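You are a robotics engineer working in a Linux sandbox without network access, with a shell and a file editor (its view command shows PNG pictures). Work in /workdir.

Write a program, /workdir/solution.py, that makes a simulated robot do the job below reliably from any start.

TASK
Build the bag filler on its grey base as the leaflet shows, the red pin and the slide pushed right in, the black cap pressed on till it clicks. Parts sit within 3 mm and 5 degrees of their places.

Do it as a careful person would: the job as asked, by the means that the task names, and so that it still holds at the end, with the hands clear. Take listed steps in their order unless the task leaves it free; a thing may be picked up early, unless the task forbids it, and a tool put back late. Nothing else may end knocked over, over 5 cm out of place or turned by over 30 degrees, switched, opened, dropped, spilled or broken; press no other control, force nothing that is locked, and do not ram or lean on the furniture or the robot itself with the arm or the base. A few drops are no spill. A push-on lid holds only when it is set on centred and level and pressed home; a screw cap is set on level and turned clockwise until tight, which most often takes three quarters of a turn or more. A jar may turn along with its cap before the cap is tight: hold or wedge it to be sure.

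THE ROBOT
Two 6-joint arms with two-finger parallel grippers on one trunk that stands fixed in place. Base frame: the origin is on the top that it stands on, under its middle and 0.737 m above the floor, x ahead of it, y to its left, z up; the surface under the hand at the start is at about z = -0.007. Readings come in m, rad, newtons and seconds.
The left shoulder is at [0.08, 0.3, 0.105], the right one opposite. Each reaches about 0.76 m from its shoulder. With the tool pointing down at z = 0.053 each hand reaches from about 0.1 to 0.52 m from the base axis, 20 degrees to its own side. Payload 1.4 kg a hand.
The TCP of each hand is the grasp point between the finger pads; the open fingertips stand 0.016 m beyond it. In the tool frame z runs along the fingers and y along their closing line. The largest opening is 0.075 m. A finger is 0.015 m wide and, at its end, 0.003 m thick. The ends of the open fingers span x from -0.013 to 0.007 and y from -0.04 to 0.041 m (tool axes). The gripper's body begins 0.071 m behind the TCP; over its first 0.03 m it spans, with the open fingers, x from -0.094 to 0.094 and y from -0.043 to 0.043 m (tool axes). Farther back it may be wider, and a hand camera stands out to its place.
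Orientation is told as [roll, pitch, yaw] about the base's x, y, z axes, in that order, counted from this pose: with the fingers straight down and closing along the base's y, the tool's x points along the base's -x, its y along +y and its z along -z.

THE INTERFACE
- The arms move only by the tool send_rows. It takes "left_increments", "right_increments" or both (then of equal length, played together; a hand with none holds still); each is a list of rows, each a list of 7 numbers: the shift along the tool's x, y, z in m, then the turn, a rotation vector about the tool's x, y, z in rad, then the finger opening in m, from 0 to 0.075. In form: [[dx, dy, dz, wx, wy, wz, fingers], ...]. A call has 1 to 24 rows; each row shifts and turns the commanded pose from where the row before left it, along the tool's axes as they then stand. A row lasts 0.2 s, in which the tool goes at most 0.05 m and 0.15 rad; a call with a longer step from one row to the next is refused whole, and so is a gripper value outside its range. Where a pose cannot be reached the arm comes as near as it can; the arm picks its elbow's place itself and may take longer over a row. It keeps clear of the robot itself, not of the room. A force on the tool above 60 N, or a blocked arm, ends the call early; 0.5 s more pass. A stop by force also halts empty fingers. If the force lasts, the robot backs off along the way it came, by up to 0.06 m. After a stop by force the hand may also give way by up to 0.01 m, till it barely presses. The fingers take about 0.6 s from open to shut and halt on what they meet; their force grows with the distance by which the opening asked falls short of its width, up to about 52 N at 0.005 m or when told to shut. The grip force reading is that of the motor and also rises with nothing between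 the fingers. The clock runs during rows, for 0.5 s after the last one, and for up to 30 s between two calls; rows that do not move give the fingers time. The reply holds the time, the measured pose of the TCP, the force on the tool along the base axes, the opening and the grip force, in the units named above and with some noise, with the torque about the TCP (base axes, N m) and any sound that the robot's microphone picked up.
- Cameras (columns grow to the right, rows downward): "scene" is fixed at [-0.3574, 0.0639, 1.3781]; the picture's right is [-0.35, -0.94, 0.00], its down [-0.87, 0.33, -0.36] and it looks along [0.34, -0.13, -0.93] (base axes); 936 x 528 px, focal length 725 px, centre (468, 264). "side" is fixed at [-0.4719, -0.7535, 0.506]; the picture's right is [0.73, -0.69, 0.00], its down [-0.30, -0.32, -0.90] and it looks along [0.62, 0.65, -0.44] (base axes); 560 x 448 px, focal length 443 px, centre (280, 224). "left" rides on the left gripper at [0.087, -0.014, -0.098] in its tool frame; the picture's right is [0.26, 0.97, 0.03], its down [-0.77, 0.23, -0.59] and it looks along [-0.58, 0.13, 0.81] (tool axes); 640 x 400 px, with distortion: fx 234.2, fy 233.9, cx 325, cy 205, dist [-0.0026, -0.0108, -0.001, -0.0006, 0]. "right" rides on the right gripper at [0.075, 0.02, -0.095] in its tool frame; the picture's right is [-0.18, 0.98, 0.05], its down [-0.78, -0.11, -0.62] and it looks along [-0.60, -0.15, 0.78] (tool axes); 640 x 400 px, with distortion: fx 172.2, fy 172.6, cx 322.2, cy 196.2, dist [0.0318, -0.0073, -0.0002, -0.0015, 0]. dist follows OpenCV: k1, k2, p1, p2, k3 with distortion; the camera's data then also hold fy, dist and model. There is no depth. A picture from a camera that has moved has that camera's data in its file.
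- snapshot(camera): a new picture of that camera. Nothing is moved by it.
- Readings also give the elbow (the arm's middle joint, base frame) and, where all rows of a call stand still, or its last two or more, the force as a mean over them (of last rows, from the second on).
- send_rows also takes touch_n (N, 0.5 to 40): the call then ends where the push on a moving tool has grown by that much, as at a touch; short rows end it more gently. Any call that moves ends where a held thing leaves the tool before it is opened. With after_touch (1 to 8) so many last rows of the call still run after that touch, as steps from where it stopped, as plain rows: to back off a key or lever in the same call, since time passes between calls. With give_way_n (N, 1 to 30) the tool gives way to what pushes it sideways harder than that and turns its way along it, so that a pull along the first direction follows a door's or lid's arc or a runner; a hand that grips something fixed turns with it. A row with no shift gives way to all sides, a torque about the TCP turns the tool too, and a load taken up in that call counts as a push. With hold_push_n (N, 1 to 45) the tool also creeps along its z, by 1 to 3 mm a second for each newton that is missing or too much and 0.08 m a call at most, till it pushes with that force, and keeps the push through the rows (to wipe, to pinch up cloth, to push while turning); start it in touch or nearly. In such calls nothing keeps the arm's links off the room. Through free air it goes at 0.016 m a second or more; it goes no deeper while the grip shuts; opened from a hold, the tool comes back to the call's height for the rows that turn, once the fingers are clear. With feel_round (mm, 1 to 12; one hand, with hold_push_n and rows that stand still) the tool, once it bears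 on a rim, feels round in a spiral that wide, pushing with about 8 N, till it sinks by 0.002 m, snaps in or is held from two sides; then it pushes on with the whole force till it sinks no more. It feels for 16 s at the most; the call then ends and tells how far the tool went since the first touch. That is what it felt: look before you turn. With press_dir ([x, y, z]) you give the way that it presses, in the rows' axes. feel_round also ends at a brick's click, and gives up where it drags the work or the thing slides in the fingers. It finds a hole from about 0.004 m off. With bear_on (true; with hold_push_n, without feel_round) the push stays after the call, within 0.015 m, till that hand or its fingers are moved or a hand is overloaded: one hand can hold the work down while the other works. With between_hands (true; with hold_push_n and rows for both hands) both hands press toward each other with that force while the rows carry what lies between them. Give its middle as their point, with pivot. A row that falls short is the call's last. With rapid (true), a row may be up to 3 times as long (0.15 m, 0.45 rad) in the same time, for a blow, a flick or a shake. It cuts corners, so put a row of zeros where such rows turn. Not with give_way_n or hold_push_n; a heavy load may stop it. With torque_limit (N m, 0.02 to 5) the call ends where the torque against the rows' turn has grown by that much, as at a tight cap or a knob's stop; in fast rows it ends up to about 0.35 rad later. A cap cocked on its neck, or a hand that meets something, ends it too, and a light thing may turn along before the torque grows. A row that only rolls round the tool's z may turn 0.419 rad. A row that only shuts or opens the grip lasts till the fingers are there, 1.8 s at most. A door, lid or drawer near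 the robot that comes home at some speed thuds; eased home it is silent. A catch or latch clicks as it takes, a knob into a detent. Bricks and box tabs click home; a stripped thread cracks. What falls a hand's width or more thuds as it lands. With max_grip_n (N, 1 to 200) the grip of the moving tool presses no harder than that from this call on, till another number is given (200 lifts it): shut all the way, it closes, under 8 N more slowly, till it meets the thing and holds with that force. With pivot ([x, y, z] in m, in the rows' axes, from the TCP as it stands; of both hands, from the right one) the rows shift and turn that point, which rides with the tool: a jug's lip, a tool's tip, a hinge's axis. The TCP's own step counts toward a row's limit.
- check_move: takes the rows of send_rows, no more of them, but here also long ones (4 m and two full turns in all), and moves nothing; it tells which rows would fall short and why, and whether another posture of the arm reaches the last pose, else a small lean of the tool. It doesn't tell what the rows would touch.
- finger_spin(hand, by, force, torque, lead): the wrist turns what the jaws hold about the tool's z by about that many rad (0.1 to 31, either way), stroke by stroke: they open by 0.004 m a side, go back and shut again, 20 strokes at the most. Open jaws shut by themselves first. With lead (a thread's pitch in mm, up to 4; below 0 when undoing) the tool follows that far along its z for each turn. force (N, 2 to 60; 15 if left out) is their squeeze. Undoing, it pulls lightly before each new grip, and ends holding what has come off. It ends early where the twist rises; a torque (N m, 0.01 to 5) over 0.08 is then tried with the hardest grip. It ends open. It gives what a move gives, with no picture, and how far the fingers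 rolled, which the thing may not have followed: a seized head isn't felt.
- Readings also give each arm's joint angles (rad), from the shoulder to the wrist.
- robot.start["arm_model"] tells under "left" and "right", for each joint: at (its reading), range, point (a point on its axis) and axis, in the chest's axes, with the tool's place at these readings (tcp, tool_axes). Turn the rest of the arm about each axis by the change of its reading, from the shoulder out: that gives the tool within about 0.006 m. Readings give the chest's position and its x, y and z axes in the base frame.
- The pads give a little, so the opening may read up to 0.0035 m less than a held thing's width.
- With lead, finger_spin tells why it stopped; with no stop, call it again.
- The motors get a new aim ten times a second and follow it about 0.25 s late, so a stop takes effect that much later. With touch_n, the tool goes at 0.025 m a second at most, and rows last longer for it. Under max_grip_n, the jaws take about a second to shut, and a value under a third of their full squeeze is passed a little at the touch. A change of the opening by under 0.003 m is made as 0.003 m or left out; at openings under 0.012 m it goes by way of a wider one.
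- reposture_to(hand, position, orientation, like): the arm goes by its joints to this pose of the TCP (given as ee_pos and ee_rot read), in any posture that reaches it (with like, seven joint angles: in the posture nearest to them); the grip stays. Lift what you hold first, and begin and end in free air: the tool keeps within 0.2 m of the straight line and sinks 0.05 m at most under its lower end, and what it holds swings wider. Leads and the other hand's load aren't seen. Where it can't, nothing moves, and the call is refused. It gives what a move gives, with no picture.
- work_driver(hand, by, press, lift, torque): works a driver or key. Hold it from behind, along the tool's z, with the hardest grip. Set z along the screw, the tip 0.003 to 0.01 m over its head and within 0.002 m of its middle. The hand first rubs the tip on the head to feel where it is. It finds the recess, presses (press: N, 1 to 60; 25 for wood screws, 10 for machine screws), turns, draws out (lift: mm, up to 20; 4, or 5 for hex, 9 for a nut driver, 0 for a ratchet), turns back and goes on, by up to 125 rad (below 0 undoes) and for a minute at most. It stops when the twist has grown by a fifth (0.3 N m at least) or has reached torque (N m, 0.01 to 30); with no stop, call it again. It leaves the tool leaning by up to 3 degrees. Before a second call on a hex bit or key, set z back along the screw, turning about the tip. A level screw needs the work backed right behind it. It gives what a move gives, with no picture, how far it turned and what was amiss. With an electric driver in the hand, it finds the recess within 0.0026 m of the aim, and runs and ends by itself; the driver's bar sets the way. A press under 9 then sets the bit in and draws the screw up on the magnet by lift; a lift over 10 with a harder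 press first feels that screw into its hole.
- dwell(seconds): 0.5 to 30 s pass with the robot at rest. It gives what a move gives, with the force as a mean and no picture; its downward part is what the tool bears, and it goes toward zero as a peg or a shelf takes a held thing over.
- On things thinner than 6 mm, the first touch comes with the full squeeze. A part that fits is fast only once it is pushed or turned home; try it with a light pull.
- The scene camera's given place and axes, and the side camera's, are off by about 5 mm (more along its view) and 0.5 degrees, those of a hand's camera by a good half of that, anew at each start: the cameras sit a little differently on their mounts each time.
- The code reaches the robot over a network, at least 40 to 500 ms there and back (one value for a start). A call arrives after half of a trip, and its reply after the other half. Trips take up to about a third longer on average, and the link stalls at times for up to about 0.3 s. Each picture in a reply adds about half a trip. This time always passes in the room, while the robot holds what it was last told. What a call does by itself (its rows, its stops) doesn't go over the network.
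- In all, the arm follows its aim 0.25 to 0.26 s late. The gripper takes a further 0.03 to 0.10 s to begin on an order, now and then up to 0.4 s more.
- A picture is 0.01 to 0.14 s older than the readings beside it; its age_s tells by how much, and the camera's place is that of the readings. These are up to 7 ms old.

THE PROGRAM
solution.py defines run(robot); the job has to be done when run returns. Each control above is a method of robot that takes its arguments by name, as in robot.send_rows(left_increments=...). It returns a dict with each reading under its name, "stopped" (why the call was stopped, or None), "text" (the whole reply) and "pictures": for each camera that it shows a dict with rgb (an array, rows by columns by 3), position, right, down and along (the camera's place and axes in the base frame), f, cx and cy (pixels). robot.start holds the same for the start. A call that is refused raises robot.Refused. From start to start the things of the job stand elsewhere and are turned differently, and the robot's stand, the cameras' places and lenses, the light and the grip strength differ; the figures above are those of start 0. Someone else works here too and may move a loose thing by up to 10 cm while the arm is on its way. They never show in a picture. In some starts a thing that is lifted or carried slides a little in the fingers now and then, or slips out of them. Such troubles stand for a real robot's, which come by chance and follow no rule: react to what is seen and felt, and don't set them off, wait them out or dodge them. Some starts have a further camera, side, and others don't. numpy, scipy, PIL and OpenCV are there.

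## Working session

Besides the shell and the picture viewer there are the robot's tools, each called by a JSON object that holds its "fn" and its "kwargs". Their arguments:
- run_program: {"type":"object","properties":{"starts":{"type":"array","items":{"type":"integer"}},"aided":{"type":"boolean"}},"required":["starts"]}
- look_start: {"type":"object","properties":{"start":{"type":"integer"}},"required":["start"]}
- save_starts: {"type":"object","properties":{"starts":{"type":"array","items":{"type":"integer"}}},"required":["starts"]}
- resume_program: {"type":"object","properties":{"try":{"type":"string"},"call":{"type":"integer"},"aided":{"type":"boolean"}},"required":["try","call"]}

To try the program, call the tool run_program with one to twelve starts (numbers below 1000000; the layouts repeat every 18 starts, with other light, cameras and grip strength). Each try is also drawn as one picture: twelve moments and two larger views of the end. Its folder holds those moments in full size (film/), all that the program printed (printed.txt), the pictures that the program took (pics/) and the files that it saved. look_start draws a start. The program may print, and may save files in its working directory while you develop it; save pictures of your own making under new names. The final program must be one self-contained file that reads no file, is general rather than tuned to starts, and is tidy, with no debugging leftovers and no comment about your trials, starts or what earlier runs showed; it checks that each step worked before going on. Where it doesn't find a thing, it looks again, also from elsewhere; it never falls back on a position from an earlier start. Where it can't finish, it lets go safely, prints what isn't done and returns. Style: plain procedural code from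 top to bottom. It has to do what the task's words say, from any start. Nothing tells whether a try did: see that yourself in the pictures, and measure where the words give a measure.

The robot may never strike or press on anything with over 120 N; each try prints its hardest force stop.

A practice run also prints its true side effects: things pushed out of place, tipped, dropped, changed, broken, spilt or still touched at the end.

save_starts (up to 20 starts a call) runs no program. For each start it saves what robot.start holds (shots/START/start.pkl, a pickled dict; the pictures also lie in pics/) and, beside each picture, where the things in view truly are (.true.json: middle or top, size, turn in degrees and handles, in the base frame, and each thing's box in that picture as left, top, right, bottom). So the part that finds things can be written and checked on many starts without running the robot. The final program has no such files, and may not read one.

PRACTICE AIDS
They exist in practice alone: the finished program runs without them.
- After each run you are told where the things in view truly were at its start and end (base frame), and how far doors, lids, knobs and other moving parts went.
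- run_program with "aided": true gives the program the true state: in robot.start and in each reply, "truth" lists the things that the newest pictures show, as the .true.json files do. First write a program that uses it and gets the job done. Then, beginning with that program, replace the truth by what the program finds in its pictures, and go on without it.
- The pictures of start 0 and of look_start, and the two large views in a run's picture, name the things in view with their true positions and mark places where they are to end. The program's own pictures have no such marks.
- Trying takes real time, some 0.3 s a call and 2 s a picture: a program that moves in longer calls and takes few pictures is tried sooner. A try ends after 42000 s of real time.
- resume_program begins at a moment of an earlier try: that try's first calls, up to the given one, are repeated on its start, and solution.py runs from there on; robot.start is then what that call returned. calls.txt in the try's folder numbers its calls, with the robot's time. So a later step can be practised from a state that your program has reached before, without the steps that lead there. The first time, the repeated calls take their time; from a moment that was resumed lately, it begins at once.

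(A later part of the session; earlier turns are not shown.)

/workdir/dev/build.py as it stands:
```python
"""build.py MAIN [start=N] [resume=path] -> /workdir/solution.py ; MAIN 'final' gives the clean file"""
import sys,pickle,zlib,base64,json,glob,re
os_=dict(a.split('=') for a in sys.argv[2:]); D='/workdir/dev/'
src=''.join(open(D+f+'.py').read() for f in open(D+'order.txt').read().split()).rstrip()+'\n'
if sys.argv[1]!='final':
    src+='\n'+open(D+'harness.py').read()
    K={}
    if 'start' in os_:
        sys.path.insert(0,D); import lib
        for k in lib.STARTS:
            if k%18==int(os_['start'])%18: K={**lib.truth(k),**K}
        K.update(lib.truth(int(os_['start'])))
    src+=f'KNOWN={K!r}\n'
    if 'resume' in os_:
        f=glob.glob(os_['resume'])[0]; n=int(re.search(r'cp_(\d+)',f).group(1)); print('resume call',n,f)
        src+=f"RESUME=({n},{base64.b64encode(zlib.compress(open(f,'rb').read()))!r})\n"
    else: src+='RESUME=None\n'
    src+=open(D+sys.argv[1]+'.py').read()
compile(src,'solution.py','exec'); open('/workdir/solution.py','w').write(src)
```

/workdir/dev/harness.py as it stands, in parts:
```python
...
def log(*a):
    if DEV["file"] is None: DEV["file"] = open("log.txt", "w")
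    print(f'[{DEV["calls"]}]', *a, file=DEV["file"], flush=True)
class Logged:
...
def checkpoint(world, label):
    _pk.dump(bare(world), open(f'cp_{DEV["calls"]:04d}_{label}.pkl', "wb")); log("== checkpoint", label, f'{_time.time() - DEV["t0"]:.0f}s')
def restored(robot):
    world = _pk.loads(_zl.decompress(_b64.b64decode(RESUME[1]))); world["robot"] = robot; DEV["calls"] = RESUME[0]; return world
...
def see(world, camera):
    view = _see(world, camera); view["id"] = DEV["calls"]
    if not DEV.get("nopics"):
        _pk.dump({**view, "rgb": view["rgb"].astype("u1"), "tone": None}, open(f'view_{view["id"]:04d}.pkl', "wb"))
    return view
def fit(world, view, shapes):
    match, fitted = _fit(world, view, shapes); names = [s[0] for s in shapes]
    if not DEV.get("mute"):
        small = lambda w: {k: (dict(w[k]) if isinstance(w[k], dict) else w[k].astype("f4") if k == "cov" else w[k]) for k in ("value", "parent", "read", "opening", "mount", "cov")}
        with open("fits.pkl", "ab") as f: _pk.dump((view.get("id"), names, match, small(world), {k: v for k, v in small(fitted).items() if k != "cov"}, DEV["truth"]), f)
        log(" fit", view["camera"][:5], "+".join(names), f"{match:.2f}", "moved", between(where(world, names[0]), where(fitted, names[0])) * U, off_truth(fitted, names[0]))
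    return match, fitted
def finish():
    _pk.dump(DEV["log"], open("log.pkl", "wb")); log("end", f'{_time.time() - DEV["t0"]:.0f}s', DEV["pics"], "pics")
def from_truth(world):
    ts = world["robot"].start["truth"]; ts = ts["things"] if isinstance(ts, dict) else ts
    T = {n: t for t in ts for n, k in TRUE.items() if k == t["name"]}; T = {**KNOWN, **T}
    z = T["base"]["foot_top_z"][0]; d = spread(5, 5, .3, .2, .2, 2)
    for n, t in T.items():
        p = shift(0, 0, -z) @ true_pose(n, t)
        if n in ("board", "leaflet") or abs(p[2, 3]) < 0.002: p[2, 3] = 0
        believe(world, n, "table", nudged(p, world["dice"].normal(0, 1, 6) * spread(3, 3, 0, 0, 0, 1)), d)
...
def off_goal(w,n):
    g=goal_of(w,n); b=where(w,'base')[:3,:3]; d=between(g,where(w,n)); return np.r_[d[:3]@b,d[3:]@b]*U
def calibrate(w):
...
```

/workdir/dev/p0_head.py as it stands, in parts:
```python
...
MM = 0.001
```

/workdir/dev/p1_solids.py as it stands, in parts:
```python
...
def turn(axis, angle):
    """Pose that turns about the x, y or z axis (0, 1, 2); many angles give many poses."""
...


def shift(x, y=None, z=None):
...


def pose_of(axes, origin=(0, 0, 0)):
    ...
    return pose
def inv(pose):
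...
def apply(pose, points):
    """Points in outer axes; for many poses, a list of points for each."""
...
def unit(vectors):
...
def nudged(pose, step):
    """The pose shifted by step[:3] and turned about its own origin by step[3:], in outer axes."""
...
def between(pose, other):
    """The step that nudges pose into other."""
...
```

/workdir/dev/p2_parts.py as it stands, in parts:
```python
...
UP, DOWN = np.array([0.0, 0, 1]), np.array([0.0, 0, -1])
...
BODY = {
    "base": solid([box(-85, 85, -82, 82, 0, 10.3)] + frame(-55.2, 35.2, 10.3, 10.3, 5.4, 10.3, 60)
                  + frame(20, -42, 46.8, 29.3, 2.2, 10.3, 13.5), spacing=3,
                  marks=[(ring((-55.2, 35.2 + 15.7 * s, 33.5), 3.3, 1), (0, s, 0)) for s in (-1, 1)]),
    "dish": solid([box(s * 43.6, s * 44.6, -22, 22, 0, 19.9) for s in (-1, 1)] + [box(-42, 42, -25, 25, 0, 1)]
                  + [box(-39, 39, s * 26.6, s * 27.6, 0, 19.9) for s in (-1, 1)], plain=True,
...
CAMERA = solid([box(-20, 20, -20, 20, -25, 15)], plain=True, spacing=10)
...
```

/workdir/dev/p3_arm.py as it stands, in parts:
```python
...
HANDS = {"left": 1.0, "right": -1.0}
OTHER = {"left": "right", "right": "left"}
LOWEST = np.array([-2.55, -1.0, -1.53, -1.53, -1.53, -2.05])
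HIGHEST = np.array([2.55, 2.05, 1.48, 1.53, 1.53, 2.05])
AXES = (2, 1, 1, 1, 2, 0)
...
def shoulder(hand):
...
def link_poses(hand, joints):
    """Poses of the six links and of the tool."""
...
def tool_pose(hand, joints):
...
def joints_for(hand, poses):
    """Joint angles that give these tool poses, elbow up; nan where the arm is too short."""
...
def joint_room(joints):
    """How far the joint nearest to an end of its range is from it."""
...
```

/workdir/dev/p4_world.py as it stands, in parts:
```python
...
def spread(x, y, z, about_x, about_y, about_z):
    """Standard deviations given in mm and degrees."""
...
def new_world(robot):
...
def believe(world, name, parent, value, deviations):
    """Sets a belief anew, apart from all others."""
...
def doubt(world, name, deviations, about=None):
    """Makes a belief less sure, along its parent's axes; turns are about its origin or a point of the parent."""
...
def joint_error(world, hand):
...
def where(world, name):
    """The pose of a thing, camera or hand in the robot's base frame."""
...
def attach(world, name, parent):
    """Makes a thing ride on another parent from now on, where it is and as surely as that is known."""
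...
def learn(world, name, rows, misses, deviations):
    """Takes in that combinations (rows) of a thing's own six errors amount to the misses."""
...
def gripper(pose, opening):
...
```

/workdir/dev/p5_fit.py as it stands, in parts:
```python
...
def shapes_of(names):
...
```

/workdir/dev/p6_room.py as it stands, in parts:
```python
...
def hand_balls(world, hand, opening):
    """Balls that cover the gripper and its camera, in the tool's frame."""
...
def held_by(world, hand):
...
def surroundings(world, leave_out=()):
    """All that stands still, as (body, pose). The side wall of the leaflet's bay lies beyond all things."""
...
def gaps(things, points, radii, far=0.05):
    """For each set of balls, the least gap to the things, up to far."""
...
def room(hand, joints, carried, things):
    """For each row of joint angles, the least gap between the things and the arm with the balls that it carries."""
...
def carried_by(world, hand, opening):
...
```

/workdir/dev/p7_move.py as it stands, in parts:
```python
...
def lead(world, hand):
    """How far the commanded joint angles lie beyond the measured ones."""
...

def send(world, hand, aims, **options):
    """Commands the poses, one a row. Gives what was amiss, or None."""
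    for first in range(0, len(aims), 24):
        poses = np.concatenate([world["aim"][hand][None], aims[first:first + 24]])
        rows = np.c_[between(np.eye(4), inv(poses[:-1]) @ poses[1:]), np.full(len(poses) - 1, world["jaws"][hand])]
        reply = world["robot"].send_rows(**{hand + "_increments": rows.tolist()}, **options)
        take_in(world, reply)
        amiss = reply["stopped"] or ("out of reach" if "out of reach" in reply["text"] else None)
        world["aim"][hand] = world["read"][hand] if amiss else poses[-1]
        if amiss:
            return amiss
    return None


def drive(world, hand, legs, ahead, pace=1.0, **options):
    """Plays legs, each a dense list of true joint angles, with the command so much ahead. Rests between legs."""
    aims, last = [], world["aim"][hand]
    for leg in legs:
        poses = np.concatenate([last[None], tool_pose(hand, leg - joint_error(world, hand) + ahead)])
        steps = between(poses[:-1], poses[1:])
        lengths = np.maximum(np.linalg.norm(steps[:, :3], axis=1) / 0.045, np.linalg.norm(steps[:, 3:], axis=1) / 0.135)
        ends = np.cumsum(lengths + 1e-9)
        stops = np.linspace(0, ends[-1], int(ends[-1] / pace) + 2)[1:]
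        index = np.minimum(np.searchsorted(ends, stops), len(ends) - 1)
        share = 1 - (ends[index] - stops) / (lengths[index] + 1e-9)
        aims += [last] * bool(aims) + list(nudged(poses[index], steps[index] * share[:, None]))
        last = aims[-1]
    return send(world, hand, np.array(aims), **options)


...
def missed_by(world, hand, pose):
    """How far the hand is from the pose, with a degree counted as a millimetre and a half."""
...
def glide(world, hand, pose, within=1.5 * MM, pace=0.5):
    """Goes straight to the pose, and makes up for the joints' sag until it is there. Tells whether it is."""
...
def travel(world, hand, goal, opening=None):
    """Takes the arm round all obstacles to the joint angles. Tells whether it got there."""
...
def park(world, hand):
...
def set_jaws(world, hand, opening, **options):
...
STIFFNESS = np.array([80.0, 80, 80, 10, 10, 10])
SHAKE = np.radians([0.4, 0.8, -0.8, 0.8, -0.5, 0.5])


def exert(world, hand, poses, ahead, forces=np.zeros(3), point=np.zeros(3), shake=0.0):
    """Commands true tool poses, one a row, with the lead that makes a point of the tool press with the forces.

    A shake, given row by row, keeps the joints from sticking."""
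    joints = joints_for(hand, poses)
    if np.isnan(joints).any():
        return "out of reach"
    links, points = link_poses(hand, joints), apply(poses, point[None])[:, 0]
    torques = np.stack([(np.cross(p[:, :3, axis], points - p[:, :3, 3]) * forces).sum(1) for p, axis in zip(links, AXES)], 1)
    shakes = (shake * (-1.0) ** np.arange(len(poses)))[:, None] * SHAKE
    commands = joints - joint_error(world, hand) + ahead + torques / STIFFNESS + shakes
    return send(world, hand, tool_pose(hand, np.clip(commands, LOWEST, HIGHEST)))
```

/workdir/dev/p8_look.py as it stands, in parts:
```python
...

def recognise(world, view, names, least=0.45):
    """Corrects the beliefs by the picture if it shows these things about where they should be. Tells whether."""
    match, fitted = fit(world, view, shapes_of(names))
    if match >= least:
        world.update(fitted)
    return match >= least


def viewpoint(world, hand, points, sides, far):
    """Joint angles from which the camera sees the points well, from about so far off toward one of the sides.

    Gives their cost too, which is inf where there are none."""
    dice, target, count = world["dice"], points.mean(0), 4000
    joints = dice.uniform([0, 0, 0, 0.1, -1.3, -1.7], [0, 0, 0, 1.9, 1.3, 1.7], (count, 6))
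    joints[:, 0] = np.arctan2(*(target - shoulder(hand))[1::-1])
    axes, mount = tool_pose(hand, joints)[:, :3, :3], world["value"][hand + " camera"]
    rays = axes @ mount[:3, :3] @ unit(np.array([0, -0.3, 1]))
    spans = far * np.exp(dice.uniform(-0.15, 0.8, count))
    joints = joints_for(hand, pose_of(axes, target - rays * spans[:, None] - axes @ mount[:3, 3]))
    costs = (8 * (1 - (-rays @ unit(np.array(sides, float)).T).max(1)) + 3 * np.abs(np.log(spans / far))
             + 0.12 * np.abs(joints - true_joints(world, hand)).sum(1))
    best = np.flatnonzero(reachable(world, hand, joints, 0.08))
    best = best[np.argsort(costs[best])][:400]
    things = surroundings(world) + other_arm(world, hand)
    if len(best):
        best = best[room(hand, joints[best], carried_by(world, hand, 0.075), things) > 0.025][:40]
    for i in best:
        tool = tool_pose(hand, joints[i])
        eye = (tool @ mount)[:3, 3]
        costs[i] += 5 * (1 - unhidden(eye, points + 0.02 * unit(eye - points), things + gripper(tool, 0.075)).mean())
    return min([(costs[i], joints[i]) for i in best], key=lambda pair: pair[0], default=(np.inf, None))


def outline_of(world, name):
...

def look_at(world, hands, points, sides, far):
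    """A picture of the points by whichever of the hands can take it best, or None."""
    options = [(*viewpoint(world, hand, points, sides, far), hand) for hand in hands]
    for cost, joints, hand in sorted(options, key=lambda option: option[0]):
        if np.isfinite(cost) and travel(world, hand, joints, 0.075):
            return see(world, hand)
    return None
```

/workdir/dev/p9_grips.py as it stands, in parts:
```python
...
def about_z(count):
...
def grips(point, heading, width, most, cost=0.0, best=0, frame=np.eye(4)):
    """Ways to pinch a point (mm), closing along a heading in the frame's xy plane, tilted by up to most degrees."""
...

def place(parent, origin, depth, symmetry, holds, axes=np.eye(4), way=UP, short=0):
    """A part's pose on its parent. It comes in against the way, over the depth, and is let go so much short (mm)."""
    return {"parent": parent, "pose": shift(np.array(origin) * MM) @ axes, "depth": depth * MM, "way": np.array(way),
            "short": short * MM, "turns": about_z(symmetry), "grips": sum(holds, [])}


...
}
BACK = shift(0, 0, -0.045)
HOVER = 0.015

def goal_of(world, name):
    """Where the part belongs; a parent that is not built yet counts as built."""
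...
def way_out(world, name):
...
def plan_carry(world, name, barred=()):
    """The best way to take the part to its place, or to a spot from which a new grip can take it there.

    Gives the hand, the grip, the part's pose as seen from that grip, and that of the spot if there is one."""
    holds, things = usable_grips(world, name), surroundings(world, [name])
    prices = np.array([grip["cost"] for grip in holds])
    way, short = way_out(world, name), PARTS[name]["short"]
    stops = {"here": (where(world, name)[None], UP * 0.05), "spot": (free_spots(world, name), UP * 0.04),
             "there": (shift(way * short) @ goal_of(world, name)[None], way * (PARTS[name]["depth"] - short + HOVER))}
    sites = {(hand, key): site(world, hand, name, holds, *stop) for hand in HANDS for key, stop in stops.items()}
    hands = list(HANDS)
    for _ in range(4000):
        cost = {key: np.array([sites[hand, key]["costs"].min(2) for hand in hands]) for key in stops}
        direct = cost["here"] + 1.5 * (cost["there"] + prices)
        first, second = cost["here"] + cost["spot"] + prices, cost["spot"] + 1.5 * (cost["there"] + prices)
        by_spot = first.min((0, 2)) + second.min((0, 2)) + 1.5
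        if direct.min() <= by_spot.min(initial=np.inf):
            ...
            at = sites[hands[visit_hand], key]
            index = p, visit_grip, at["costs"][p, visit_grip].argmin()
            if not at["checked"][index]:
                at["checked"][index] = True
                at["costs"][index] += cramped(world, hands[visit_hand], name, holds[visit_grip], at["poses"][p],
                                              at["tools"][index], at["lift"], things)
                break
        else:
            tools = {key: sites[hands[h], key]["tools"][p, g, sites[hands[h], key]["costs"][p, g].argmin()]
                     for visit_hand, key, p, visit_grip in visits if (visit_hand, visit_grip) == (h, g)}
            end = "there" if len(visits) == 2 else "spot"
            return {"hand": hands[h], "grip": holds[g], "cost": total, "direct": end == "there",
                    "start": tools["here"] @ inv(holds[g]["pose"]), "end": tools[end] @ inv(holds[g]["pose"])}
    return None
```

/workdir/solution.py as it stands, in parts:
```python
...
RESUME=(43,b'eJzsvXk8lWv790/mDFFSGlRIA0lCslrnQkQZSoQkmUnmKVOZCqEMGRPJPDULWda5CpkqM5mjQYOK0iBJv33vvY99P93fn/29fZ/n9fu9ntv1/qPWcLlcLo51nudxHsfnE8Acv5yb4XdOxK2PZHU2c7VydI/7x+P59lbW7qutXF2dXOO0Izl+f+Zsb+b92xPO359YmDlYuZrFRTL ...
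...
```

```bash
cd /workdir/dev; cat lib.py m1.py m2.py t_plan.py; ls ../runs ../v ../shots | head -100
```

```text
import pickle,json,glob,os,sys,time
ORDER=open('/workdir/dev/order.txt').read().split()
for f in ORDER: exec(compile(open(f'/workdir/dev/{f}.py').read(),f,'exec'))
np.set_printoptions(precision=2,suppress=True,linewidth=200)
TRUE={'base':'filler base','dish':'spill dish','column':'filler column','pin':'red locking pin','head':'filler head','cap':'column cap','spout':'bag spout','slide':'portion slide','cover':'slide cover','hopper':'cracker hopper','lid':'hopper lid','board':'filler parts board','leaflet':'filler leaflet'}
def truth(s):
    out={}
    for f in glob.glob(f'/workdir/shots/{s}/pics/*.true.json'):
        for t in json.load(open(f))['things']: out[t['name']]=t
    return {n:out[k] for n,k in TRUE.items() if k in out}
def true_pose(n,t):
    R=turn(2,np.radians(t['yaw']))
    if n=='pin': R=R@turn(0,-np.pi/2)
    return shift(t['centre'])@R@shift(-BODY[n]['middle'])
class Stub:
    def __init__(s,n): s.start=pickle.load(open(f'/workdir/shots/{n}/start.pkl','rb'))
STARTS=sorted(int(f.split('/')[-2]) for f in glob.glob('/workdir/shots/*/start.pkl'))
def tile(ims,w):
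    ims=list(ims)
    while len(ims)%w: ims.append(np.zeros_like(ims[0]))
    return np.vstack([np.hstack(ims[i:i+w]) for i in range(0,len(ims),w)])
def draw(world,view,names,px=360,centre=None,size=None,label='',dots=True):
    cam=where(world,view['camera']); n=names[0]
    c=apply(where(world,n),BODY[n]['middle']) if centre is None else centre; size=size or BODY[n]['radius']*2.3+.01
    e=cam[:3,3]; z=unit(c-e); x=unit(np.cross(z,[0.001,0,1])); y=np.cross(z,x)
    a,b=np.meshgrid(*[np.linspace(-size/2,size/2,px)]*2)
    uv=project(view,apply(inv(cam),c+a[...,None]*x+b[...,None]*y)); im=sample(view['rgb'],uv)*in_picture(view,uv,0)[...,None]
    im=((im.clip(0,255)/255)**0.65*255).astype('u1')[...,::-1].copy()
    for k,(n,o,P,T) in enumerate(edge_pieces(world,view,shapes_of([n for n in names if n in world['value']])) if dots else []):
        d=apply(where(world,n),P)-e; d=d/(d@z)[:,None]*np.linalg.norm(c-e)
        for u,v in zip(d@x,d@y): cv2.circle(im,(int(((u/size+.5)*(px-1))*16),int(((v/size+.5)*(px-1))*16)),12,[(255,0,255),(0,200,0),(0,120,255)][k%3],-1,cv2.LINE_AA,4)
    cv2.putText(im,str(label),(4,16),0,0.5,(0,0,0),3); cv2.putText(im,str(label),(4,16),0,0.5,(0,255,255),1)
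    return im
U=np.array([1e3]*3+[57.3]*3)
LAYOUTS=[0,1,2,3,4,5,24,7,8,9,10,11,12,13,14,15,16,17]
def true_world(s):
    w=new_world(Stub(s)); T={}
    for k in STARTS:
        if k%18==s%18: T={**truth(k),**T}
    T.update(truth(s)); z=T['base']['foot_top_z'][0]; w['value']['table']=shift(0,0,z); d=spread(1,1,.3,.2,.2,1)
    for n,t in T.items():
        p=true_pose(n,t)
        if n=='column' and t['tilt']>45: p=shift(t['centre'])@turn(2,np.radians(t['yaw']))@turn(0,np.pi/2)@shift(-BODY[n]['middle'])
        if n in('board','leaflet'): p[2,3]=z
        believe(w,n,'table',shift(0,0,-z)@p,d)
    if 'board' not in T: believe(w,'board','table',shift(where(w,'pin')[:3,3]*[1,1,0])@turn(2,np.radians(T['pin']['yaw']))@shift(.0705,.126,0),d)
    if 'leaflet' not in T: believe(w,'leaflet','table',shift(where(w,'base')[:3,3]*[1,1,0]+[.33,0,0])@turn(2,-1.62),d)
    return w
def plot(series,w=420,h=300,xl=None,yl=None,label=''):
    im=np.full((h,w,3),255,'u1'); A=np.vstack([np.c_[x,y] for x,y in series]); xl=xl or (A[:,0].min(),A[:,0].max()); yl=yl or (A[:,1].min(),A[:,1].max())
    P=lambda x,y:(int((np.clip(x,*xl)-xl[0])/(xl[1]-xl[0])*(w-20)+10),int(h-10-(np.clip(y,*yl)-yl[0])/(yl[1]-yl[0])*(h-20)))
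    cv2.line(im,P(0,yl[0]),P(0,yl[1]),(200,)*3); cv2.line(im,P(xl[0],0),P(xl[1],0),(200,)*3); cv2.rectangle(im,(0,0),(w-1,h-1),(0,0,0))
    for k,(x,y) in enumerate(series):
        for a,b in zip(x,y): cv2.circle(im,P(a,b),2,[(200,0,0),(0,0,220),(0,150,0),(0,0,0)][k%4],-1)
    cv2.putText(im,f'{label} x{xl[0]:.2g}..{xl[1]:.2g} y{yl[0]:.2g}..{yl[1]:.2g}',(6,14),0,0.45,(0,0,0)); return im
def run_dir(r): return glob.glob(f'/workdir/runs/{r}*')[0]
def load_view(r,i):
    v=pickle.load(open(f'{run_dir(r)}/view_{i:04d}.pkl','rb')); v['rgb']=v['rgb'].astype('f4'); v['tone']=np.sqrt(cv2.GaussianBlur(v['rgb'],(0,0),0.6)+8)*8; return v
def load_fits(r):
    out=[]; f=open(f'{run_dir(r)}/fits.pkl','rb')
    while f.peek(1):
        i,names,m,b,a,T=pickle.load(f); b['cov']=b['cov'].astype(float); out.append(dict(id=i,names=names,match=m,before=b,after={**b,**a},truth=T))
    return out
def show(r,items,px=400,cols=4,dots=True):
    """items: (view id, names[, centre offset in first's frame (mm), size mm])"""
    F=load_fits(r); ims=[]
    for it in items:
        f=[f for f in F if f['id']==it[0]][-1]; v=load_view(r,it[0]); w=f['after']; names=it[1].split('+')
        c,s=(apply(where(w,names[0]),np.array(it[2])*MM),it[3]*MM) if len(it)>2 else (None,None)
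        for d in ([0,1] if dots==2 else [dots]): ims.append(draw(w,v,names,px,c,s,f"{it[0]} {f['match']:.2f}",d))
    cv2.imwrite('/workdir/v/a.png',tile(ims,cols))
def state(w,h,label,ref=None):
    r=w['reply']; log(label,'pos',between(ref,w['read'][h])*U if ref is not None else '', 'aim-read',between(w['read'][h],w['aim'][h])*U,'lead',np.degrees(lead(w,h)),'F',np.array(r.get(h+'_mean force',r[h+'_wrist_force'])))
def run(robot):
    w=restored(Logged(robot))
    h='left'; spot=where(w,'base')@shift(0.03,0.04,0.0103)
    T=shift(spot[:3,3])@turn(2,-0.7)@turn(1,np.pi-0.45)@shift(0,0,-0.018)
    travel(w,h,joints_for(h,shift(0,0,0.03)@T),0.0); state(w,h,'travel')
    glide(w,h,shift(0,0,0.03)@T,0.0005); ref=w['read'][h]; state(w,h,'glide',ref)
    A=w['aim'][h]
    for amp in (1,0.5,0.5):
        j=joints_for(h,A); wig=np.array([1,-1,.75,-.75,.5,-.5,.3,-.3,.15,-.15,0])[:,None]*amp*np.radians([.6,.6,.6,1.2,1.2,1.2])
        send(w,h,tool_pose(h,j+wig)); state(w,h,f'dither {amp}',ref)
    for d in ((3,0,0),(0,0,0),(-3,0,0),(0,0,0),(0,3,0),(0,0,0),(0,-3,0),(0,0,0),(0,0,6),(0,0,0),(0,0,-6),(0,0,0)):
        send(w,h,np.array([shift(np.array(d)*MM)@A]*1)); state(w,h,f'step {d}',ref)
    for z in (15,22,26,30,34,40,46,52,60,50,40,30,20):
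        send(w,h,np.array([shift(0,0,-z*MM)@A]*3)); state(w,h,f'down {z}',ref)
        if z in (22,34,60): recognise(w,see(w,h),['base'])
    down=(A[:3,:3].T@DOWN).tolist()
    send(w,h,np.array([shift(0,0,-z*MM)@A for z in range(22,50,3)]),touch_n=3); state(w,h,'touch',ref)
    send(w,h,np.array([w['aim'][h]]*3)); state(w,h,'still',ref)
    send(w,h,np.array([w['aim'][h]]*20),hold_push_n=25,press_dir=down); state(w,h,'hold push',ref)
    send(w,h,np.array([w['aim'][h]]*3)); state(w,h,'still',ref)
    send(w,h,np.array([shift(0,0,0.02)@w['aim'][h]]*3)); state(w,h,'up 20',ref)
    print(w['reply']['text'])
    glide(w,h,shift(0,0,0.05)@T); park(w,h)
    p=plan_carry(w,'dish'); log(pick(w,'dish',p),w['opening'])
    checkpoint(w,'dish'); finish()
def tool_for(w,n,gap,off=(0,0,0)):
    return shift(way_out(w,n)*gap+where(w,'base')[:3,:3]@off)@goal_of(w,n)@inv(w['value'][n])
def fetch(w,n):
    p=plan_carry(w,n); h=p['hand']; log(n,h,p['direct'],p['cost'],pick(w,n,p),w['opening'])
    S=inv(goal_of(w,n)[:3,:3])@p['end'][:3,:3]; w['value'][n]=w['value'][n]@pose_of(S.T)
    travel(w,h,joints_for(h,tool_for(w,n,PARTS[n]['depth']+HOVER))); glide(w,h,tool_for(w,n,PARTS[n]['depth']+HOVER))
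    doubt(w,n,spread(1,.1,1,.5,2,.5),np.array([0,0,.008]))
    v=see(w,h); recognise(w,v,w['built']); recognise(w,v,[n]); log('off',off_goal(w,n)); return h,p
def run(robot):
    w=restored(Logged(robot))
    h,p=fetch(w,'dish')
    glide(w,h,tool_for(w,'dish',0.007),0.0007); v=see(w,h); recognise(w,v,w['built']); recognise(w,v,['dish']); log('off',off_goal(w,'dish'))
    glide(w,h,tool_for(w,'dish',0.007),0.0007); log('off',off_goal(w,'dish'))
    drive(w,h,[straight(h,where(w,h),tool_for(w,'dish',-0.004))],lead(w,h),0.1); log('off',off_goal(w,'dish'))
    attach(w,'dish','base'); set_jaws(w,h,p['grip']['opening']); glide(w,h,where(w,h)@BACK,0.008); doubt(w,'dish',spread(1,1,1,1,1,1))
    v=see(w,h); recognise(w,v,['base']); recognise(w,v,['dish']); log('off',off_goal(w,'dish')); w['built'].append('dish')
    checkpoint(w,'dish')
    n='column'; h,p=fetch(w,n); D=PARTS[n]['depth']; checkpoint(w,'hover')
    glide(w,h,tool_for(w,n,D+0.004),0.0007); v=see(w,h); recognise(w,v,w['built']); recognise(w,v,[n]); log('off',off_goal(w,n))
    mouth=apply(goal_of(w,n),[[0,0,D+.02],[0,0,D-.01]]); e=where(w,h+' camera')[:3,3]-mouth[0]; side=unit(np.cross(e,UP))
    v=look_at(w,[OTHER[h]],mouth,[side+UP*.4,-side+UP*.4],0.15); recognise(w,v,w['built']); recognise(w,v,[n]); log('off',off_goal(w,n))
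    checkpoint(w,'near')
    for off in [(0,0),(1,0),(2,0),(-1,0),(-2,0),(0,1),(0,2),(0,-1),(0,-2),(0,0)]:
        o=np.r_[off,0]*MM
        glide(w,h,tool_for(w,n,D+0.012,o),0.002); glide(w,h,tool_for(w,n,D+0.003,o),0.0005,0.2); a=off_goal(w,n); ah=lead(w,h)
        drive(w,h,[straight(h,where(w,h),tool_for(w,n,D-0.010,o))],ah,0.06); log(off,'before',a,'after',off_goal(w,n),'F',w['reply'][h+'_wrist_force'])
        drive(w,h,[straight(h,where(w,h),tool_for(w,n,D+0.012,o))],ah*0,0.2)
    v=see(w,h); recognise(w,v,w['built']); recognise(w,v,[n]); log('off',off_goal(w,n))
    finish()
from lib import *
for s in LAYOUTS:
    w=true_world(s); out=[]; t0=time.time()
    for n in PARTS:
        txt=''
        for k in range(3):
            p=plan_carry(w,n)
            if p is None: txt+='NONE'; break
            z=p['grip']['pose'][:3,2]
            txt+=f"{p['hand'][0]}{np.degrees(np.arccos(abs(z[2]))):.0f}"+(f":{p['cost']:.1f}" if p['direct'] else '>')
            if p['direct']: break
            w['value'][n]=inv(where(w,'table'))@p['end']
        believe(w,n,PARTS[n]['parent'],PARTS[n]['pose'],spread(1,1,1,1,1,1)); w['built'].append(n); out.append(f'{txt:>13}')
    print(f'{s%18:2d}',*out,f'{time.time()-t0:.0f}s',flush=True)
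../runs:
002_start1
003_start1
005_start1
006_start1
007_start1
009_start3
010_start3
011_start3
012_start3

../shots:
0
1
10
100
101
102
103
104
105
106
107
108
109
11
110
111
112
113
115
116
117
118
119
12
13
14
15
16
17
18
19
2
20
24
29
3
36
4
47
5
7
8
9

../v:
a.png
b.png
c.png
```

View /workdir/start0/pics/000_scene.png

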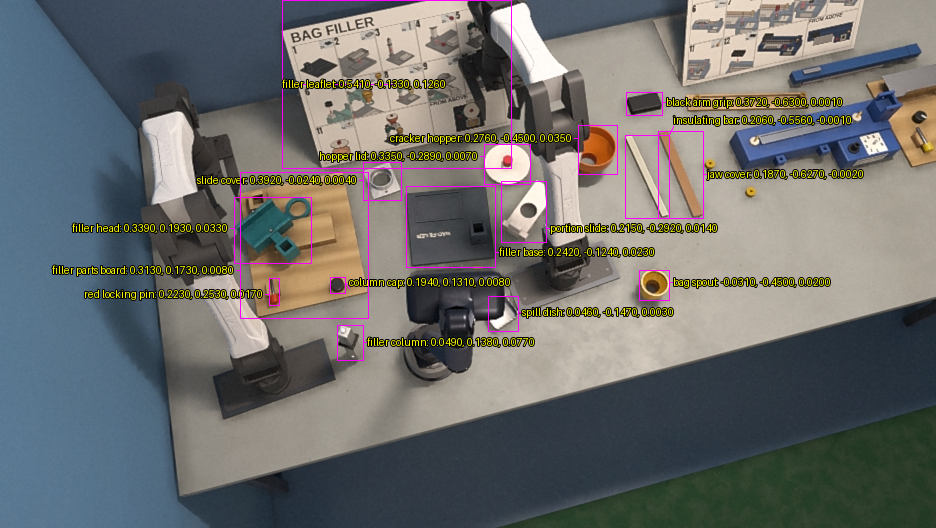

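```bash
cd /workdir/dev
python3 - <<'E'
import re
s=open('p9_grips.py').read()
a=s.index('def place('); b=s.index('BACK = shift')
s=s[:a]+'''def place(parent, origin, depth, symmetry, holds, axes=np.eye(4), way=UP, tip=0, lean=0, reach=0,
          sides=((1, 1, 0), (1, -1, 0), (-1, 1, 0), (-1, -1, 0)), push=((0, 0, 0), DOWN, 0), short=0):
    """A part's pose on its parent and how it gets there; mm, degrees and newtons.

    It comes in against the way, over the depth. Its leading end lies at the height tip and enters leaning toward one
    of the sides, where its edge has that reach (below 0 for a sleeve). It is let go so much short of its place and
    then pushed home: at a point, in a direction and with a force."""
    return {"parent": parent, "pose": shift(np.array(origin) * MM) @ axes, "depth": depth * MM, "way": np.array(way),
            "turns": about_z(symmetry), "grips": sum(holds, []), "tip": UP * tip * MM, "lean": np.radians(lean),
            "reach": reach * MM, "sides": unit(np.array(sides, float)), "button": np.array(push[0]) * MM,
            "push": np.array(push[1], float), "force": push[2], "short": shift(-np.array(push[1]) * short * MM)}


PARTS = {
    "dish": place("base", (20, -42, 10.3), 3.2, 2, [grips((x, 0, 15), 90, 56, 48, abs(x) / 40) for x in (0, -22, 22)]
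                  + [grips((44.5, 0, 15), 0, 1, 48, 1.2), grips((0, 27.5, 15), 90, 1, 48, 1.2)], lean=4, reach=48),
    "column": place("base", (-55.2, 35.2, 10.3), 49.7, 2,
                    [grips((0, 0, 132), heading, 20, 80, best=25) for heading in (0, 90)]
                    + [grips((0, 0, 80), heading, 20, 96, 0.3, best=60) for heading in (0, 90)], lean=6, reach=14),
    "pin": place("base", (-55.2, 4.5, 33.5), 19, 36, [grips((0, 0, 6), 0, 18, 72, best=30, frame=turn(0, np.pi / 2))],
                 turn(0, -np.pi / 2), (0, -1, 0), tip=54, push=((0, 0, 0), UP, 5), short=20),
    "head": place("column", (0, 0, 85), 51, 1,
                  [grips((0, 0, 62), 0, 30.8, 48), grips((0, 0, 48), 90, 30.8, 56, 0.5)]
                  + [grips((46.5, y, 45), 0, 7.7, 48, 1.5) for y in (-27, 27)] + [grips((104.2, -20, 45), 0, 7.7, 48, 2)],
                  tip=22.2, lean=6, reach=-14),
    "cap": place("column", (0, 0, 158), 10, 24, [grips((0, 0, 12), 90, 28, 48)], lean=6, reach=-6,
                 push=((0, 0, 14), DOWN, 48)),
    "spout": place("head", (75.3, -77.2, -27), 34, 24, [grips((0, 0, 46), 90, 54, 56)], lean=3, reach=16),
    "slide": place("head", (75.3, 0.6, 31.8), 20.7, 1, [grips((0, -51, 33), 90, 11, 48), grips((0, -51, 33), 0, 26.6, 48, 0.5)],
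                   lean=4, reach=24, sides=((1, 0, 0), (-1, 0, 0)), push=((0, -57, 25), (0, 1, 0), 3), short=5),
    "cover": place("head", (75.3, 0, 52.5), 11.5, 2, [grips((0, 0, 17.5), heading, 47.2, 48) for heading in range(0, 180, 20)]),
    "hopper": place("cover", (0, 0, 5.1), 17, 24, [grips((47, 0, 76), 0, 2, 56)], lean=3, reach=20),
    "lid": place("hopper", (0, 0, 78), 6, 24, [grips((0, 0, 22), 90, 19, 48)], lean=2, reach=43),
}
'''+s[b:]
s=s.replace('HOVER = 0.015','HOVER = 0.02')
s=s.replace('''    way, short = way_out(world, name), PARTS[name]["short"]
''','''    entry = goal_of(world, name) @ PARTS[name]["short"]
''')
s=s.replace('''"there": (shift(way * short) @ goal_of(world, name)[None], way * (PARTS[name]["depth"] - short + HOVER))}''','''"there": (entry[None], way_out(world, name) * (PARTS[name]["depth"] + HOVER))}''')
a=s.index('            tools = {key: sites'); 
s=s[:a]+'''            end, p = ("there", 0) if len(visits) == 2 else ("spot", spot)
            twists = [PARTS[name]["turns"][sites[hands[h], key]["costs"][i, g].argmin()] for key, i in (("here", 0), (end, p))]
            return {"hand": hands[h], "grip": holds[g], "cost": total, "twists": twists,
                    "spot": stops["spot"][0][p] if end == "spot" else None}
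    return None


'''
s=s.replace('''    Gives the hand, the grip, the part's pose as seen from that grip, and that of the spot if there is one."""''','''    Gives the hand, the grip, the part's symmetric turns at both ends, and the spot if there is one."""''')
open('p9_grips.py','w').write(s)

s=open('p8_look.py').read()
s=s.replace('def viewpoint(world, hand, points, sides, far):','def viewpoint(world, hand, points, sides, far, avoid):')
s=s.replace('carried_by(world, hand, 0.075), things) > 0.025]','carried_by(world, hand, 0.075), things + avoid) > 0.025]')
s=s.replace('def look_at(world, hands, points, sides, far):','def look_at(world, hands, points, sides, far, avoid=()):')
s=s.replace('viewpoint(world, hand, points, sides, far), hand)','viewpoint(world, hand, points, sides, far, list(avoid)), hand)')
s=s.replace('''def recognise(world, view, names, least=0.45):
    """Corrects the beliefs by the picture if it shows these things about where they should be. Tells whether."""
    match, fitted = fit(world, view, shapes_of(names))
    if match >= least:
        world.update(fitted)
    return match >= least
''','''def recognise(world, view, names, slack=None, about=None):
    """Corrects the beliefs by the picture if it shows these things about where they should be. Tells whether.

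    With slack, the first of them may also have moved by about so much."""
    match, fitted = fit(world, view, shapes_of(names))
    if slack is not None:
        unsure = {**world, "cov": world["cov"].copy()}
        doubt(unsure, names[0], slack, about)
        moved_match, moved = fit(unsure, view, shapes_of(names))
        if moved_match > match + 0.05:
            match, fitted = moved_match, moved
    if match >= 0.45:
        world.update(fitted)
    return match >= 0.45
''')
open('p8_look.py','w').write(s)

s=open('p7_move.py').read()
a=s.index('def exert(')
s=s[:a]+'''def torques_for(hand, joints, point, forces):
    """The joint torques that make a point of the tool press with the forces."""
    links = link_poses(hand, joints)
    points = (links[-1][..., :3, :3] @ point[..., None])[..., 0] + links[-1][..., :3, 3]
    return np.stack([(np.cross(p[..., :3, axis], points - p[..., :3, 3]) * forces).sum(-1) for p, axis in zip(links, AXES)], -1)


def exert(world, hand, poses, ahead, forces=np.zeros(3), point=np.zeros(3), shake=0.0):
    """Commands true tool poses, one a row, with the lead that makes a point of the tool press with the forces.

    A shake, given row by row, keeps the joints from sticking. Gives what was amiss, or None."""
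    joints = joints_for(hand, np.array(poses))
    if np.isnan(joints).any():
        return "out of reach"
    shakes = (shake * (-1.0) ** np.arange(len(poses)))[:, None] * SHAKE
    commands = joints - joint_error(world, hand) + ahead + torques_for(hand, joints, point, forces) / STIFFNESS + shakes
    return send(world, hand, tool_pose(hand, np.clip(commands, LOWEST, HIGHEST)))


def steady(world, hand, pose):
    """Brings the hand finely to the pose. Gives the lead with which it rests there."""
    glide(world, hand, pose, 3 * MM)
    for _ in range(3):
        exert(world, hand, [pose] * len(FADING), lead(world, hand), shake=FADING)
        if missed_by(world, hand, pose) < 0.7 * MM:
            break
    return lead(world, hand)


'''
s=s.replace('''SHAKE = np.radians([0.4, 0.8, -0.8, 0.8, -0.5, 0.5])
''','''SHAKE = np.radians([0.4, 0.8, -0.8, 0.8, -0.5, 0.5])
FADING = np.array([1.6, 1.3, 1.1, 0.9, 0.7, 0.5, 0.3, 0])
''')
s=s.replace('''    """Commands the poses, one a row. Gives what was amiss, or None."""
    for first''','''    """Commands the poses, one a row, with further rows where a step is too long. Gives what was amiss, or None."""
    before = np.concatenate([world["aim"][hand][None], aims[:-1]])
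    steps = between(before, aims)
    counts = (row_lengths(steps) / 1.05).astype(int) + 1
    aims = np.concatenate([nudged(pose, step * np.arange(1, count + 1)[:, None] / count)
                           for pose, step, count in zip(before, steps, counts)])
    for first''')
s=s.replace('''def send(''','''def row_lengths(steps):
    return np.maximum(np.linalg.norm(steps[:, :3], axis=1) / 0.045, np.linalg.norm(steps[:, 3:], axis=1) / 0.135)


def send(''')
s=s.replace('''        lengths = np.maximum(np.linalg.norm(steps[:, :3], axis=1) / 0.045, np.linalg.norm(steps[:, 3:], axis=1) / 0.135)
''','''        lengths = row_lengths(steps)
''')
open('p7_move.py','w').write(s)
E
cat > p11_steps.py <<'E'
# ---------------------------------------------------------------- taking and setting down

PADS = np.array([0, 0, 0.008])


def rest_on(world, name, parent, pose, deviations):
    """Makes the thing ride on the parent, and takes in that it lies in this pose there, within the deviations."""
    attach(world, name, parent)
    learn(world, name, np.eye(6), between(world["value"][name], pose), deviations)


def squeeze(world, hand, name, grip):
    """Shuts the fingers on the part, which centres it between them. Tells whether they hold it."""
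    set_jaws(world, hand, 0.0)
    if not -4 * MM < world["opening"][hand] - grip["width"] < 3 * MM:
        return False
    attach(world, name, hand)
    doubt(world, name, spread(0.7, 3, 0.7, 4, 1.5, 4), PADS)
    held = world["value"][name]
    grip_now = held @ grip["pose"]
    rows = np.array([np.r_[0, 1, 0, np.cross(PADS - held[:3, 3], (0, 1, 0))], np.eye(6)[3], np.eye(6)[5]])
    learn(world, name, rows, np.array([-apply(grip_now, PADS)[1], -grip_now[2, 1], grip_now[0, 1]]), [0.4 * MM, 0.015, 0.015])
    return True


def see_held(world, view, name):
    """Finds how the part lies between the fingers, where it may have slid. Tells whether the picture shows it."""
    return recognise(world, view, [name], spread(3, 0.3, 3, 1.5, 8, 1.5), PADS)


def let_go(world, hand, opening, parent="table"):
    """Eases the hand, opens it and draws it back."""
    name = held_by(world, hand)
    if name:
        attach(world, name, parent)
        doubt(world, name, spread(1, 1, 1, 1.5, 1.5, 1.5))
    set_jaws(world, hand, opening)
    glide(world, hand, where(world, hand) @ BACK, 0.012, 0.4)


def pick(world, name, plan):
    """Takes the part as planned and lifts it. Tells whether the hand has it."""
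    hand, grip = plan["hand"], plan["grip"]
    world["value"][name] = world["value"][name] @ plan["twists"][0]
    if not travel(world, hand, joints_for(hand, where(world, name) @ grip["pose"] @ BACK), grip["opening"]):
        return False
    for back in (0.045, 0.022):
        glide(world, hand, where(world, name) @ grip["pose"] @ shift(0, 0, -back), 4 * MM)
        if not recognise(world, see(world, hand), [name]):
            return False
    if not glide(world, hand, where(world, name) @ grip["pose"], pace=0.3) or not squeeze(world, hand, name, grip):
        let_go(world, hand, grip["opening"])
        return False
    glide(world, hand, shift(0, 0, 0.05) @ where(world, hand), 8 * MM, 0.3)
    world["value"][name] = world["value"][name] @ inv(plan["twists"][1])
    doubt(world, name, spread(1, 0.1, 1, 0.5, 3, 0.5), PADS)
    return see_held(world, see(world, hand), name)


def set_down(world, name, plan):
    """Stands the held part on the planned spot."""
    hand, tool = plan["hand"], plan["spot"] @ inv(world["value"][name])
    if travel(world, hand, joints_for(hand, shift(0, 0, 0.04) @ tool)):
        doubt(world, name, spread(0.5, 0.1, 0.5, 0.3, 1.5, 0.3), PADS)
        see_held(world, see(world, hand), name)
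        tool = plan["spot"] @ inv(world["value"][name])
        ahead = steady(world, hand, shift(0, 0, 0.01) @ tool)
        exert(world, hand, [shift(0, 0, z * MM) @ tool for z in np.linspace(9, -3, 8)], ahead, shake=FADING / 2)
        let_go(world, hand, plan["grip"]["opening"])


# ---------------------------------------------------------------- putting a part in its place

def tool_for(world, name, gap):
    """The tool pose that holds the part so far out from where it is to be let go."""
    return shift(way_out(world, name) * gap) @ goal_of(world, name) @ PARTS[name]["short"] @ inv(world["value"][name])


def gap_left(world, name):
    """How far the part's leading end is still out from where it is to be let go."""
    tips = [apply(pose, PARTS[name]["tip"]) for pose in (where(world, name), goal_of(world, name) @ PARTS[name]["short"])]
    return (tips[0] - tips[1]) @ way_out(world, name)


def sight(world, name, plan):
    """Looks at the held part and at its place with both hands' cameras. Tells whether the part is seen."""
    hand, part = plan["hand"], PARTS[name]
    glide(world, hand, tool_for(world, name, part["depth"] + HOVER), 4 * MM)
    doubt(world, name, spread(0.7, 0.1, 0.7, 0.4, 2, 0.4), PADS)
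    view = see(world, hand)
    recognise(world, view, world["built"])
    seen = see_held(world, view, name)
    glide(world, hand, tool_for(world, name, part["depth"] + 0.6 * HOVER), 3 * MM)
    mouth = apply(goal_of(world, name) @ part["short"], part["tip"]) + way_out(world, name) * part["depth"]
    points = mouth + np.outer([-0.005, 0.015], way_out(world, name))
    across = unit(np.cross(where(world, hand + " camera")[:3, 3] - mouth, UP))
    seated = tool_for(world, name, 0)
    avoid = (gripper(seated, 0.075) + gripper(seated @ BACK, 0.075) + [(BODY[name], goal_of(world, name))]
             + [(CAMERA, pose @ world["mount"][hand]) for pose in (seated, seated @ BACK)])
    view = look_at(world, [OTHER[hand]], points, [across + 0.4 * UP, -across + 0.4 * UP], 0.15, avoid)
    if view:
        recognise(world, view, world["built"])
        seen |= see_held(world, view, name)
    return seen


def insert(world, hand, name, attempt):
    """Enters one edge of the leaning part, draws it against the wall, rights it and works it in. Tells whether it is."""
    part, way = PARTS[name], way_out(world, name)
    mouth = shift(way * part["depth"]) @ goal_of(world, name) @ part["short"] @ shift(part["tip"])
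    grip = world["value"][name] @ shift(part["tip"])
    sides = part["sides"] @ where(world, "base")[:3, :3].T * np.sign(part["reach"])
    toward = sides[np.argsort(sides @ (mouth[:3, 3] - shoulder(hand)))[attempt % len(sides)]]
    axis, offset = np.cross(way, toward) * np.sign(part["reach"]) * part["lean"], part["lean"] * 0.033

    def poses(start, end, count):
        """From one to another height, shift toward the wall and share of the lean."""
        return [nudged(mouth, np.r_[way * up + toward * aside, axis * lean]) @ inv(grip)
                for up, aside, lean in np.linspace(start, end, count)]

    def height():
        return gap_left(world, name) - part["depth"]

    above = abs(part["reach"]) * part["lean"] + 4 * MM
    ahead = steady(world, hand, poses((above, -offset, 1), (0, 0, 0), 1)[0])
    log(" hover", off_goal(world, name))
    down, drag, point, rising = -2.5 * way, 0.6 * toward, grip[:3, 3], np.linspace(0, 1, 8)[:, None]
    exert(world, hand, poses((above, -offset, 1), (-MM, -offset, 1), 8), ahead, 0.6 * down * rising ** 3, point, 0.8)
    log(" touch", off_goal(world, name))
    if part["lean"]:
        level = height()
        exert(world, hand, poses((level, -offset, 1), (level - MM, MM, 1), 8), ahead, 0.6 * down + drag * rising, point, 0.8)
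        log(" drag ", off_goal(world, name))
        level = height()
        exert(world, hand, poses((level, MM, 1), (level - 2 * MM, 0.5 * MM, -0.15), 12), ahead, down + drag, point, 0.8)
        log(" erect", off_goal(world, name))
    for force in (1, 1.5, 2.5, 4):
        level = height()
        end = max(level - 0.03 if level < -3 * MM else level - 6 * MM, -part["depth"])
        exert(world, hand, poses((level, 0, 0), (end, 0, 0), 12), ahead, force * down, point, 0.8)
        log(" push ", off_goal(world, name), world["reply"][hand + "_wrist_force"])
        if height() < 1 * MM - part["depth"] or (level - height() < 1 * MM and level > -3 * MM):
            break
    exert(world, hand, [where(world, hand)] * 6, ahead, down * (1 - rising[2:]), point, FADING[2:] / 2)
    log(" relax", off_goal(world, name))
    return gap_left(world, name) < min(5 * MM, 0.6 * part["depth"])


def misfit(world, name):
    """How far the part's worst corner is from its place along the way in, and how far its leading end is to the side."""
    part, pose, goal, way = PARTS[name], where(world, name), goal_of(world, name), way_out(world, name)
    nearest = part["turns"][np.einsum("nij,ij->n", goal @ part["turns"], pose).argmax()]
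    corners = BODY[name]["corners"]
    along = np.abs((apply(pose, corners) - apply(goal @ nearest, corners)) @ way).max()
    return along, np.linalg.norm(np.cross(apply(pose, part["tip"]) - apply(goal, part["tip"]), way))


def inspect(world, name):
    """Looks at the part that was let go with both hands' cameras, from where they are. Tells whether it is seen."""
    seen = False
    for hand in HANDS:
        if np.linalg.norm(where(world, hand)[:3, 3] - goal_of(world, name)[:3, 3]) < 0.3:
            view = see(world, hand)
            recognise(world, view, world["built"])
            seen |= recognise(world, view, [name], spread(4, 4, 4, 5, 5, 5))
    return seen


def plan_press(world, hand, name):
    """The cost of the best way for the shut fingertips to push the part home, the tool's axes and the touching point."""
    part, dice, count = PARTS[name], world["dice"], 6000
    start, end = apply(where(world, name), part["button"]), apply(goal_of(world, name), part["button"])
    direction = goal_of(world, name)[:3, :3] @ part["push"]
    joints = dice.uniform([0, 0, 0, 0.1, -1.3, -1.8], [0, 0, 0, 2.4, 1.3, 1.8], (count, 6))
    joints[:, 0] = np.arctan2(*(end - shoulder(hand))[1::-1])
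    axes = tool_pose(hand, joints)[:, :3, :3]
    inward = direction @ axes
    tips = (np.tanh(inward * [5, 5, 0]) * [6, 2.5, 0] + [0, 0, 16]) * MM
    stages = np.array([pose_of(axes, point - (axes @ tips[..., None])[..., 0]) for point in (end, start - 0.025 * direction)])
    joints = joints_for(hand, stages)
    leads = torques_for(hand, np.nan_to_num(joints[0]), tips, part["force"] * direction) / STIFFNESS
    spare = joint_room(np.array([joints[0], joints[1], joints[0] + leads]) - joint_error(world, hand)).min(0)
    costs = (2 * (1 - inward[:, 2]) + 4 * np.abs(leads[:, 3:]).sum(1) + 3 * np.maximum(0.25 - spare, 0)
             + ((joints[0] / [4, 3, 9, 9, 2.5, 3.5]) ** 2).sum(1))
    best = np.flatnonzero((spare > 0.06) & (inward[:, 2] > 0.3))
    best = best[np.argsort(costs[best])][:600]
    if not len(best):
        return np.inf, None, None
    carried = hand_balls(world, hand, 0.0)
    free = np.minimum(*[room(hand, stage[best], carried, surroundings(world, [name])) for stage in joints])
    beside = gaps([(BODY[name], goal_of(world, name))], apply(stages[0, best], carried[carried[:, 2] < 0.005, :3]), 0.0)
    costs = np.where(np.minimum(free, beside) > 2 * MM, costs[best] + 2 * np.maximum(1 - free / 0.012, 0) ** 2, np.inf)
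    return costs.min(), axes[best[costs.argmin()]], tips[best[costs.argmin()]]


def press(world, name):
    """Pushes the part home with the shut fingertips, harder and harder. Tells whether it clicked."""
    part = PARTS[name]
    (cost, axes, tip), hand = min([(plan_press(world, hand, name), hand) for hand in HANDS], key=lambda pair: pair[0][0])
    if not np.isfinite(cost):
        return False
    direction = goal_of(world, name)[:3, :3] @ part["push"]

    def touching(pose, gap):
        return pose_of(axes, apply(pose, part["button"]) - axes @ tip - gap * direction)

    if not park(world, OTHER[hand]) or not travel(world, hand, joints_for(hand, touching(where(world, name), 0.025)), 0.0):
        return False
    glide(world, hand, touching(where(world, name), 0.015), 4 * MM)
    view = see(world, hand)
    recognise(world, view, world["built"])
    recognise(world, view, [name])
    start, end = touching(where(world, name), 0.005), touching(goal_of(world, name), 0)
    ahead = steady(world, hand, start)
    log(" press", hand, cost, direction @ axes, between(end, where(world, hand)) * U)
    exert(world, hand, nudged(start, np.linspace(0, 1, 12)[:, None] * between(start, end)), ahead, direction * np.linspace(0, 2, 12)[:, None], tip, 0.5)
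    before, clicked = 2, False
    for force in np.linspace(0, part["force"], int(part["force"] / 9) + 2)[1:]:
        log("   ", before, between(end, where(world, hand)) * U, world["reply"][hand + "_wrist_force"])
        amiss = exert(world, hand, [end] * 6, ahead, direction * np.linspace(before, force, 6)[:, None], tip, 0.5)
        before, clicked = force, "click" in world["reply"]["text"]
        if amiss or clicked:
            break
    log("   ", before, between(end, where(world, hand)) * U, world["reply"][hand + "_wrist_force"])
    if not amiss:
        exert(world, hand, [end] * 6, ahead, direction * np.linspace(before, 0, 6)[:, None], tip)
    glide(world, hand, touching(goal_of(world, name), 0.03), 8 * MM)
    believe(world, name, part["parent"], part["pose"], spread(1, 1, 1, 1, 1, 1) + np.r_[np.abs(part["pose"][:3, :3] @ part["push"]) * 2 * MM, 0, 0, 0])
    return clicked


def assemble(world, name):
    """One try at taking the part nearer to its place. Tells whether it is there."""
    part = PARTS[name]
    view = look_at(world, HANDS, outline_of(world, name), [(0, 0, 1), (-1, 0, 1)], 0.2)
    if not view or not recognise(world, view, [name], spread(5, 5, 1, 1, 1, 5)):
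        return False
    plan = plan_carry(world, name)
    if not plan:
        return False
    hand = plan["hand"]
    log(name, hand, "cost", plan["cost"], "spot", plan["spot"] is not None, "grip", inv(plan["grip"]["pose"])[:3, 3] * 1e3, plan["grip"]["pose"][:3, 2], plan["grip"]["pose"][:3, 1])
    if not park(world, OTHER[hand]) or not pick(world, name, plan):
        log("pick failed", world["opening"])
        if held_by(world, hand):
            raise SystemError("held")
        return False
    log("picked", world["opening"][hand] * 1e3)
    if plan["spot"] is not None:
        set_down(world, name, plan)
        return False
    if not travel(world, hand, joints_for(hand, tool_for(world, name, part["depth"] + HOVER))):
        raise SystemError("travel")
    for attempt in range(5):
        sight(world, name, plan)
        if insert(world, hand, name, attempt):
            break
    let_go(world, hand, plan["grip"]["opening"], part["parent"])
    inspect(world, name)
    log("let go", off_goal(world, name), np.array(misfit(world, name)) * 1e3)
    if part["force"]:
        log("clicked", press(world, name))
        inspect(world, name)
        log("pressed", off_goal(world, name), np.array(misfit(world, name)) * 1e3)
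    rest_on(world, name, part["parent"], part["pose"], spread(1, 1, 0.5, 0.7, 0.7, 1))
    return True
E
cat > m4.py <<'E'
def run(robot):
    robot = Logged(robot)
    try:
        if RESUME: w = restored(robot)
        else:
            w = new_world(robot); from_truth(w); calibrate(w); checkpoint(w, 'cal')
        for n in PARTS:
            if n in w['built']: continue
            for k in range(4):
                if assemble(w, n): break
            else: break
            w['built'].append(n); checkpoint(w, n)
        for h in HANDS: park(w, h)
    except Exception:
        import traceback; log(traceback.format_exc())
    finish()
E
grep -n "^def off_goal" -A2 harness.py; python3 build.py m4 start=3 resume='../runs/009*/cp_*.pkl'; ls ../runs/009*/cp*
```

```text
63:def off_goal(w,n):
64-    g=goal_of(w,n); b=where(w,'base')[:3,:3]; d=between(g,where(w,n)); return np.r_[d[:3]@b,d[3:]@b]*U
65-def calibrate(w):
resume call 16 ../runs/009_start3/cp_0016_calibrated.pkl
../runs/009_start3/cp_0016_calibrated.pkl
```

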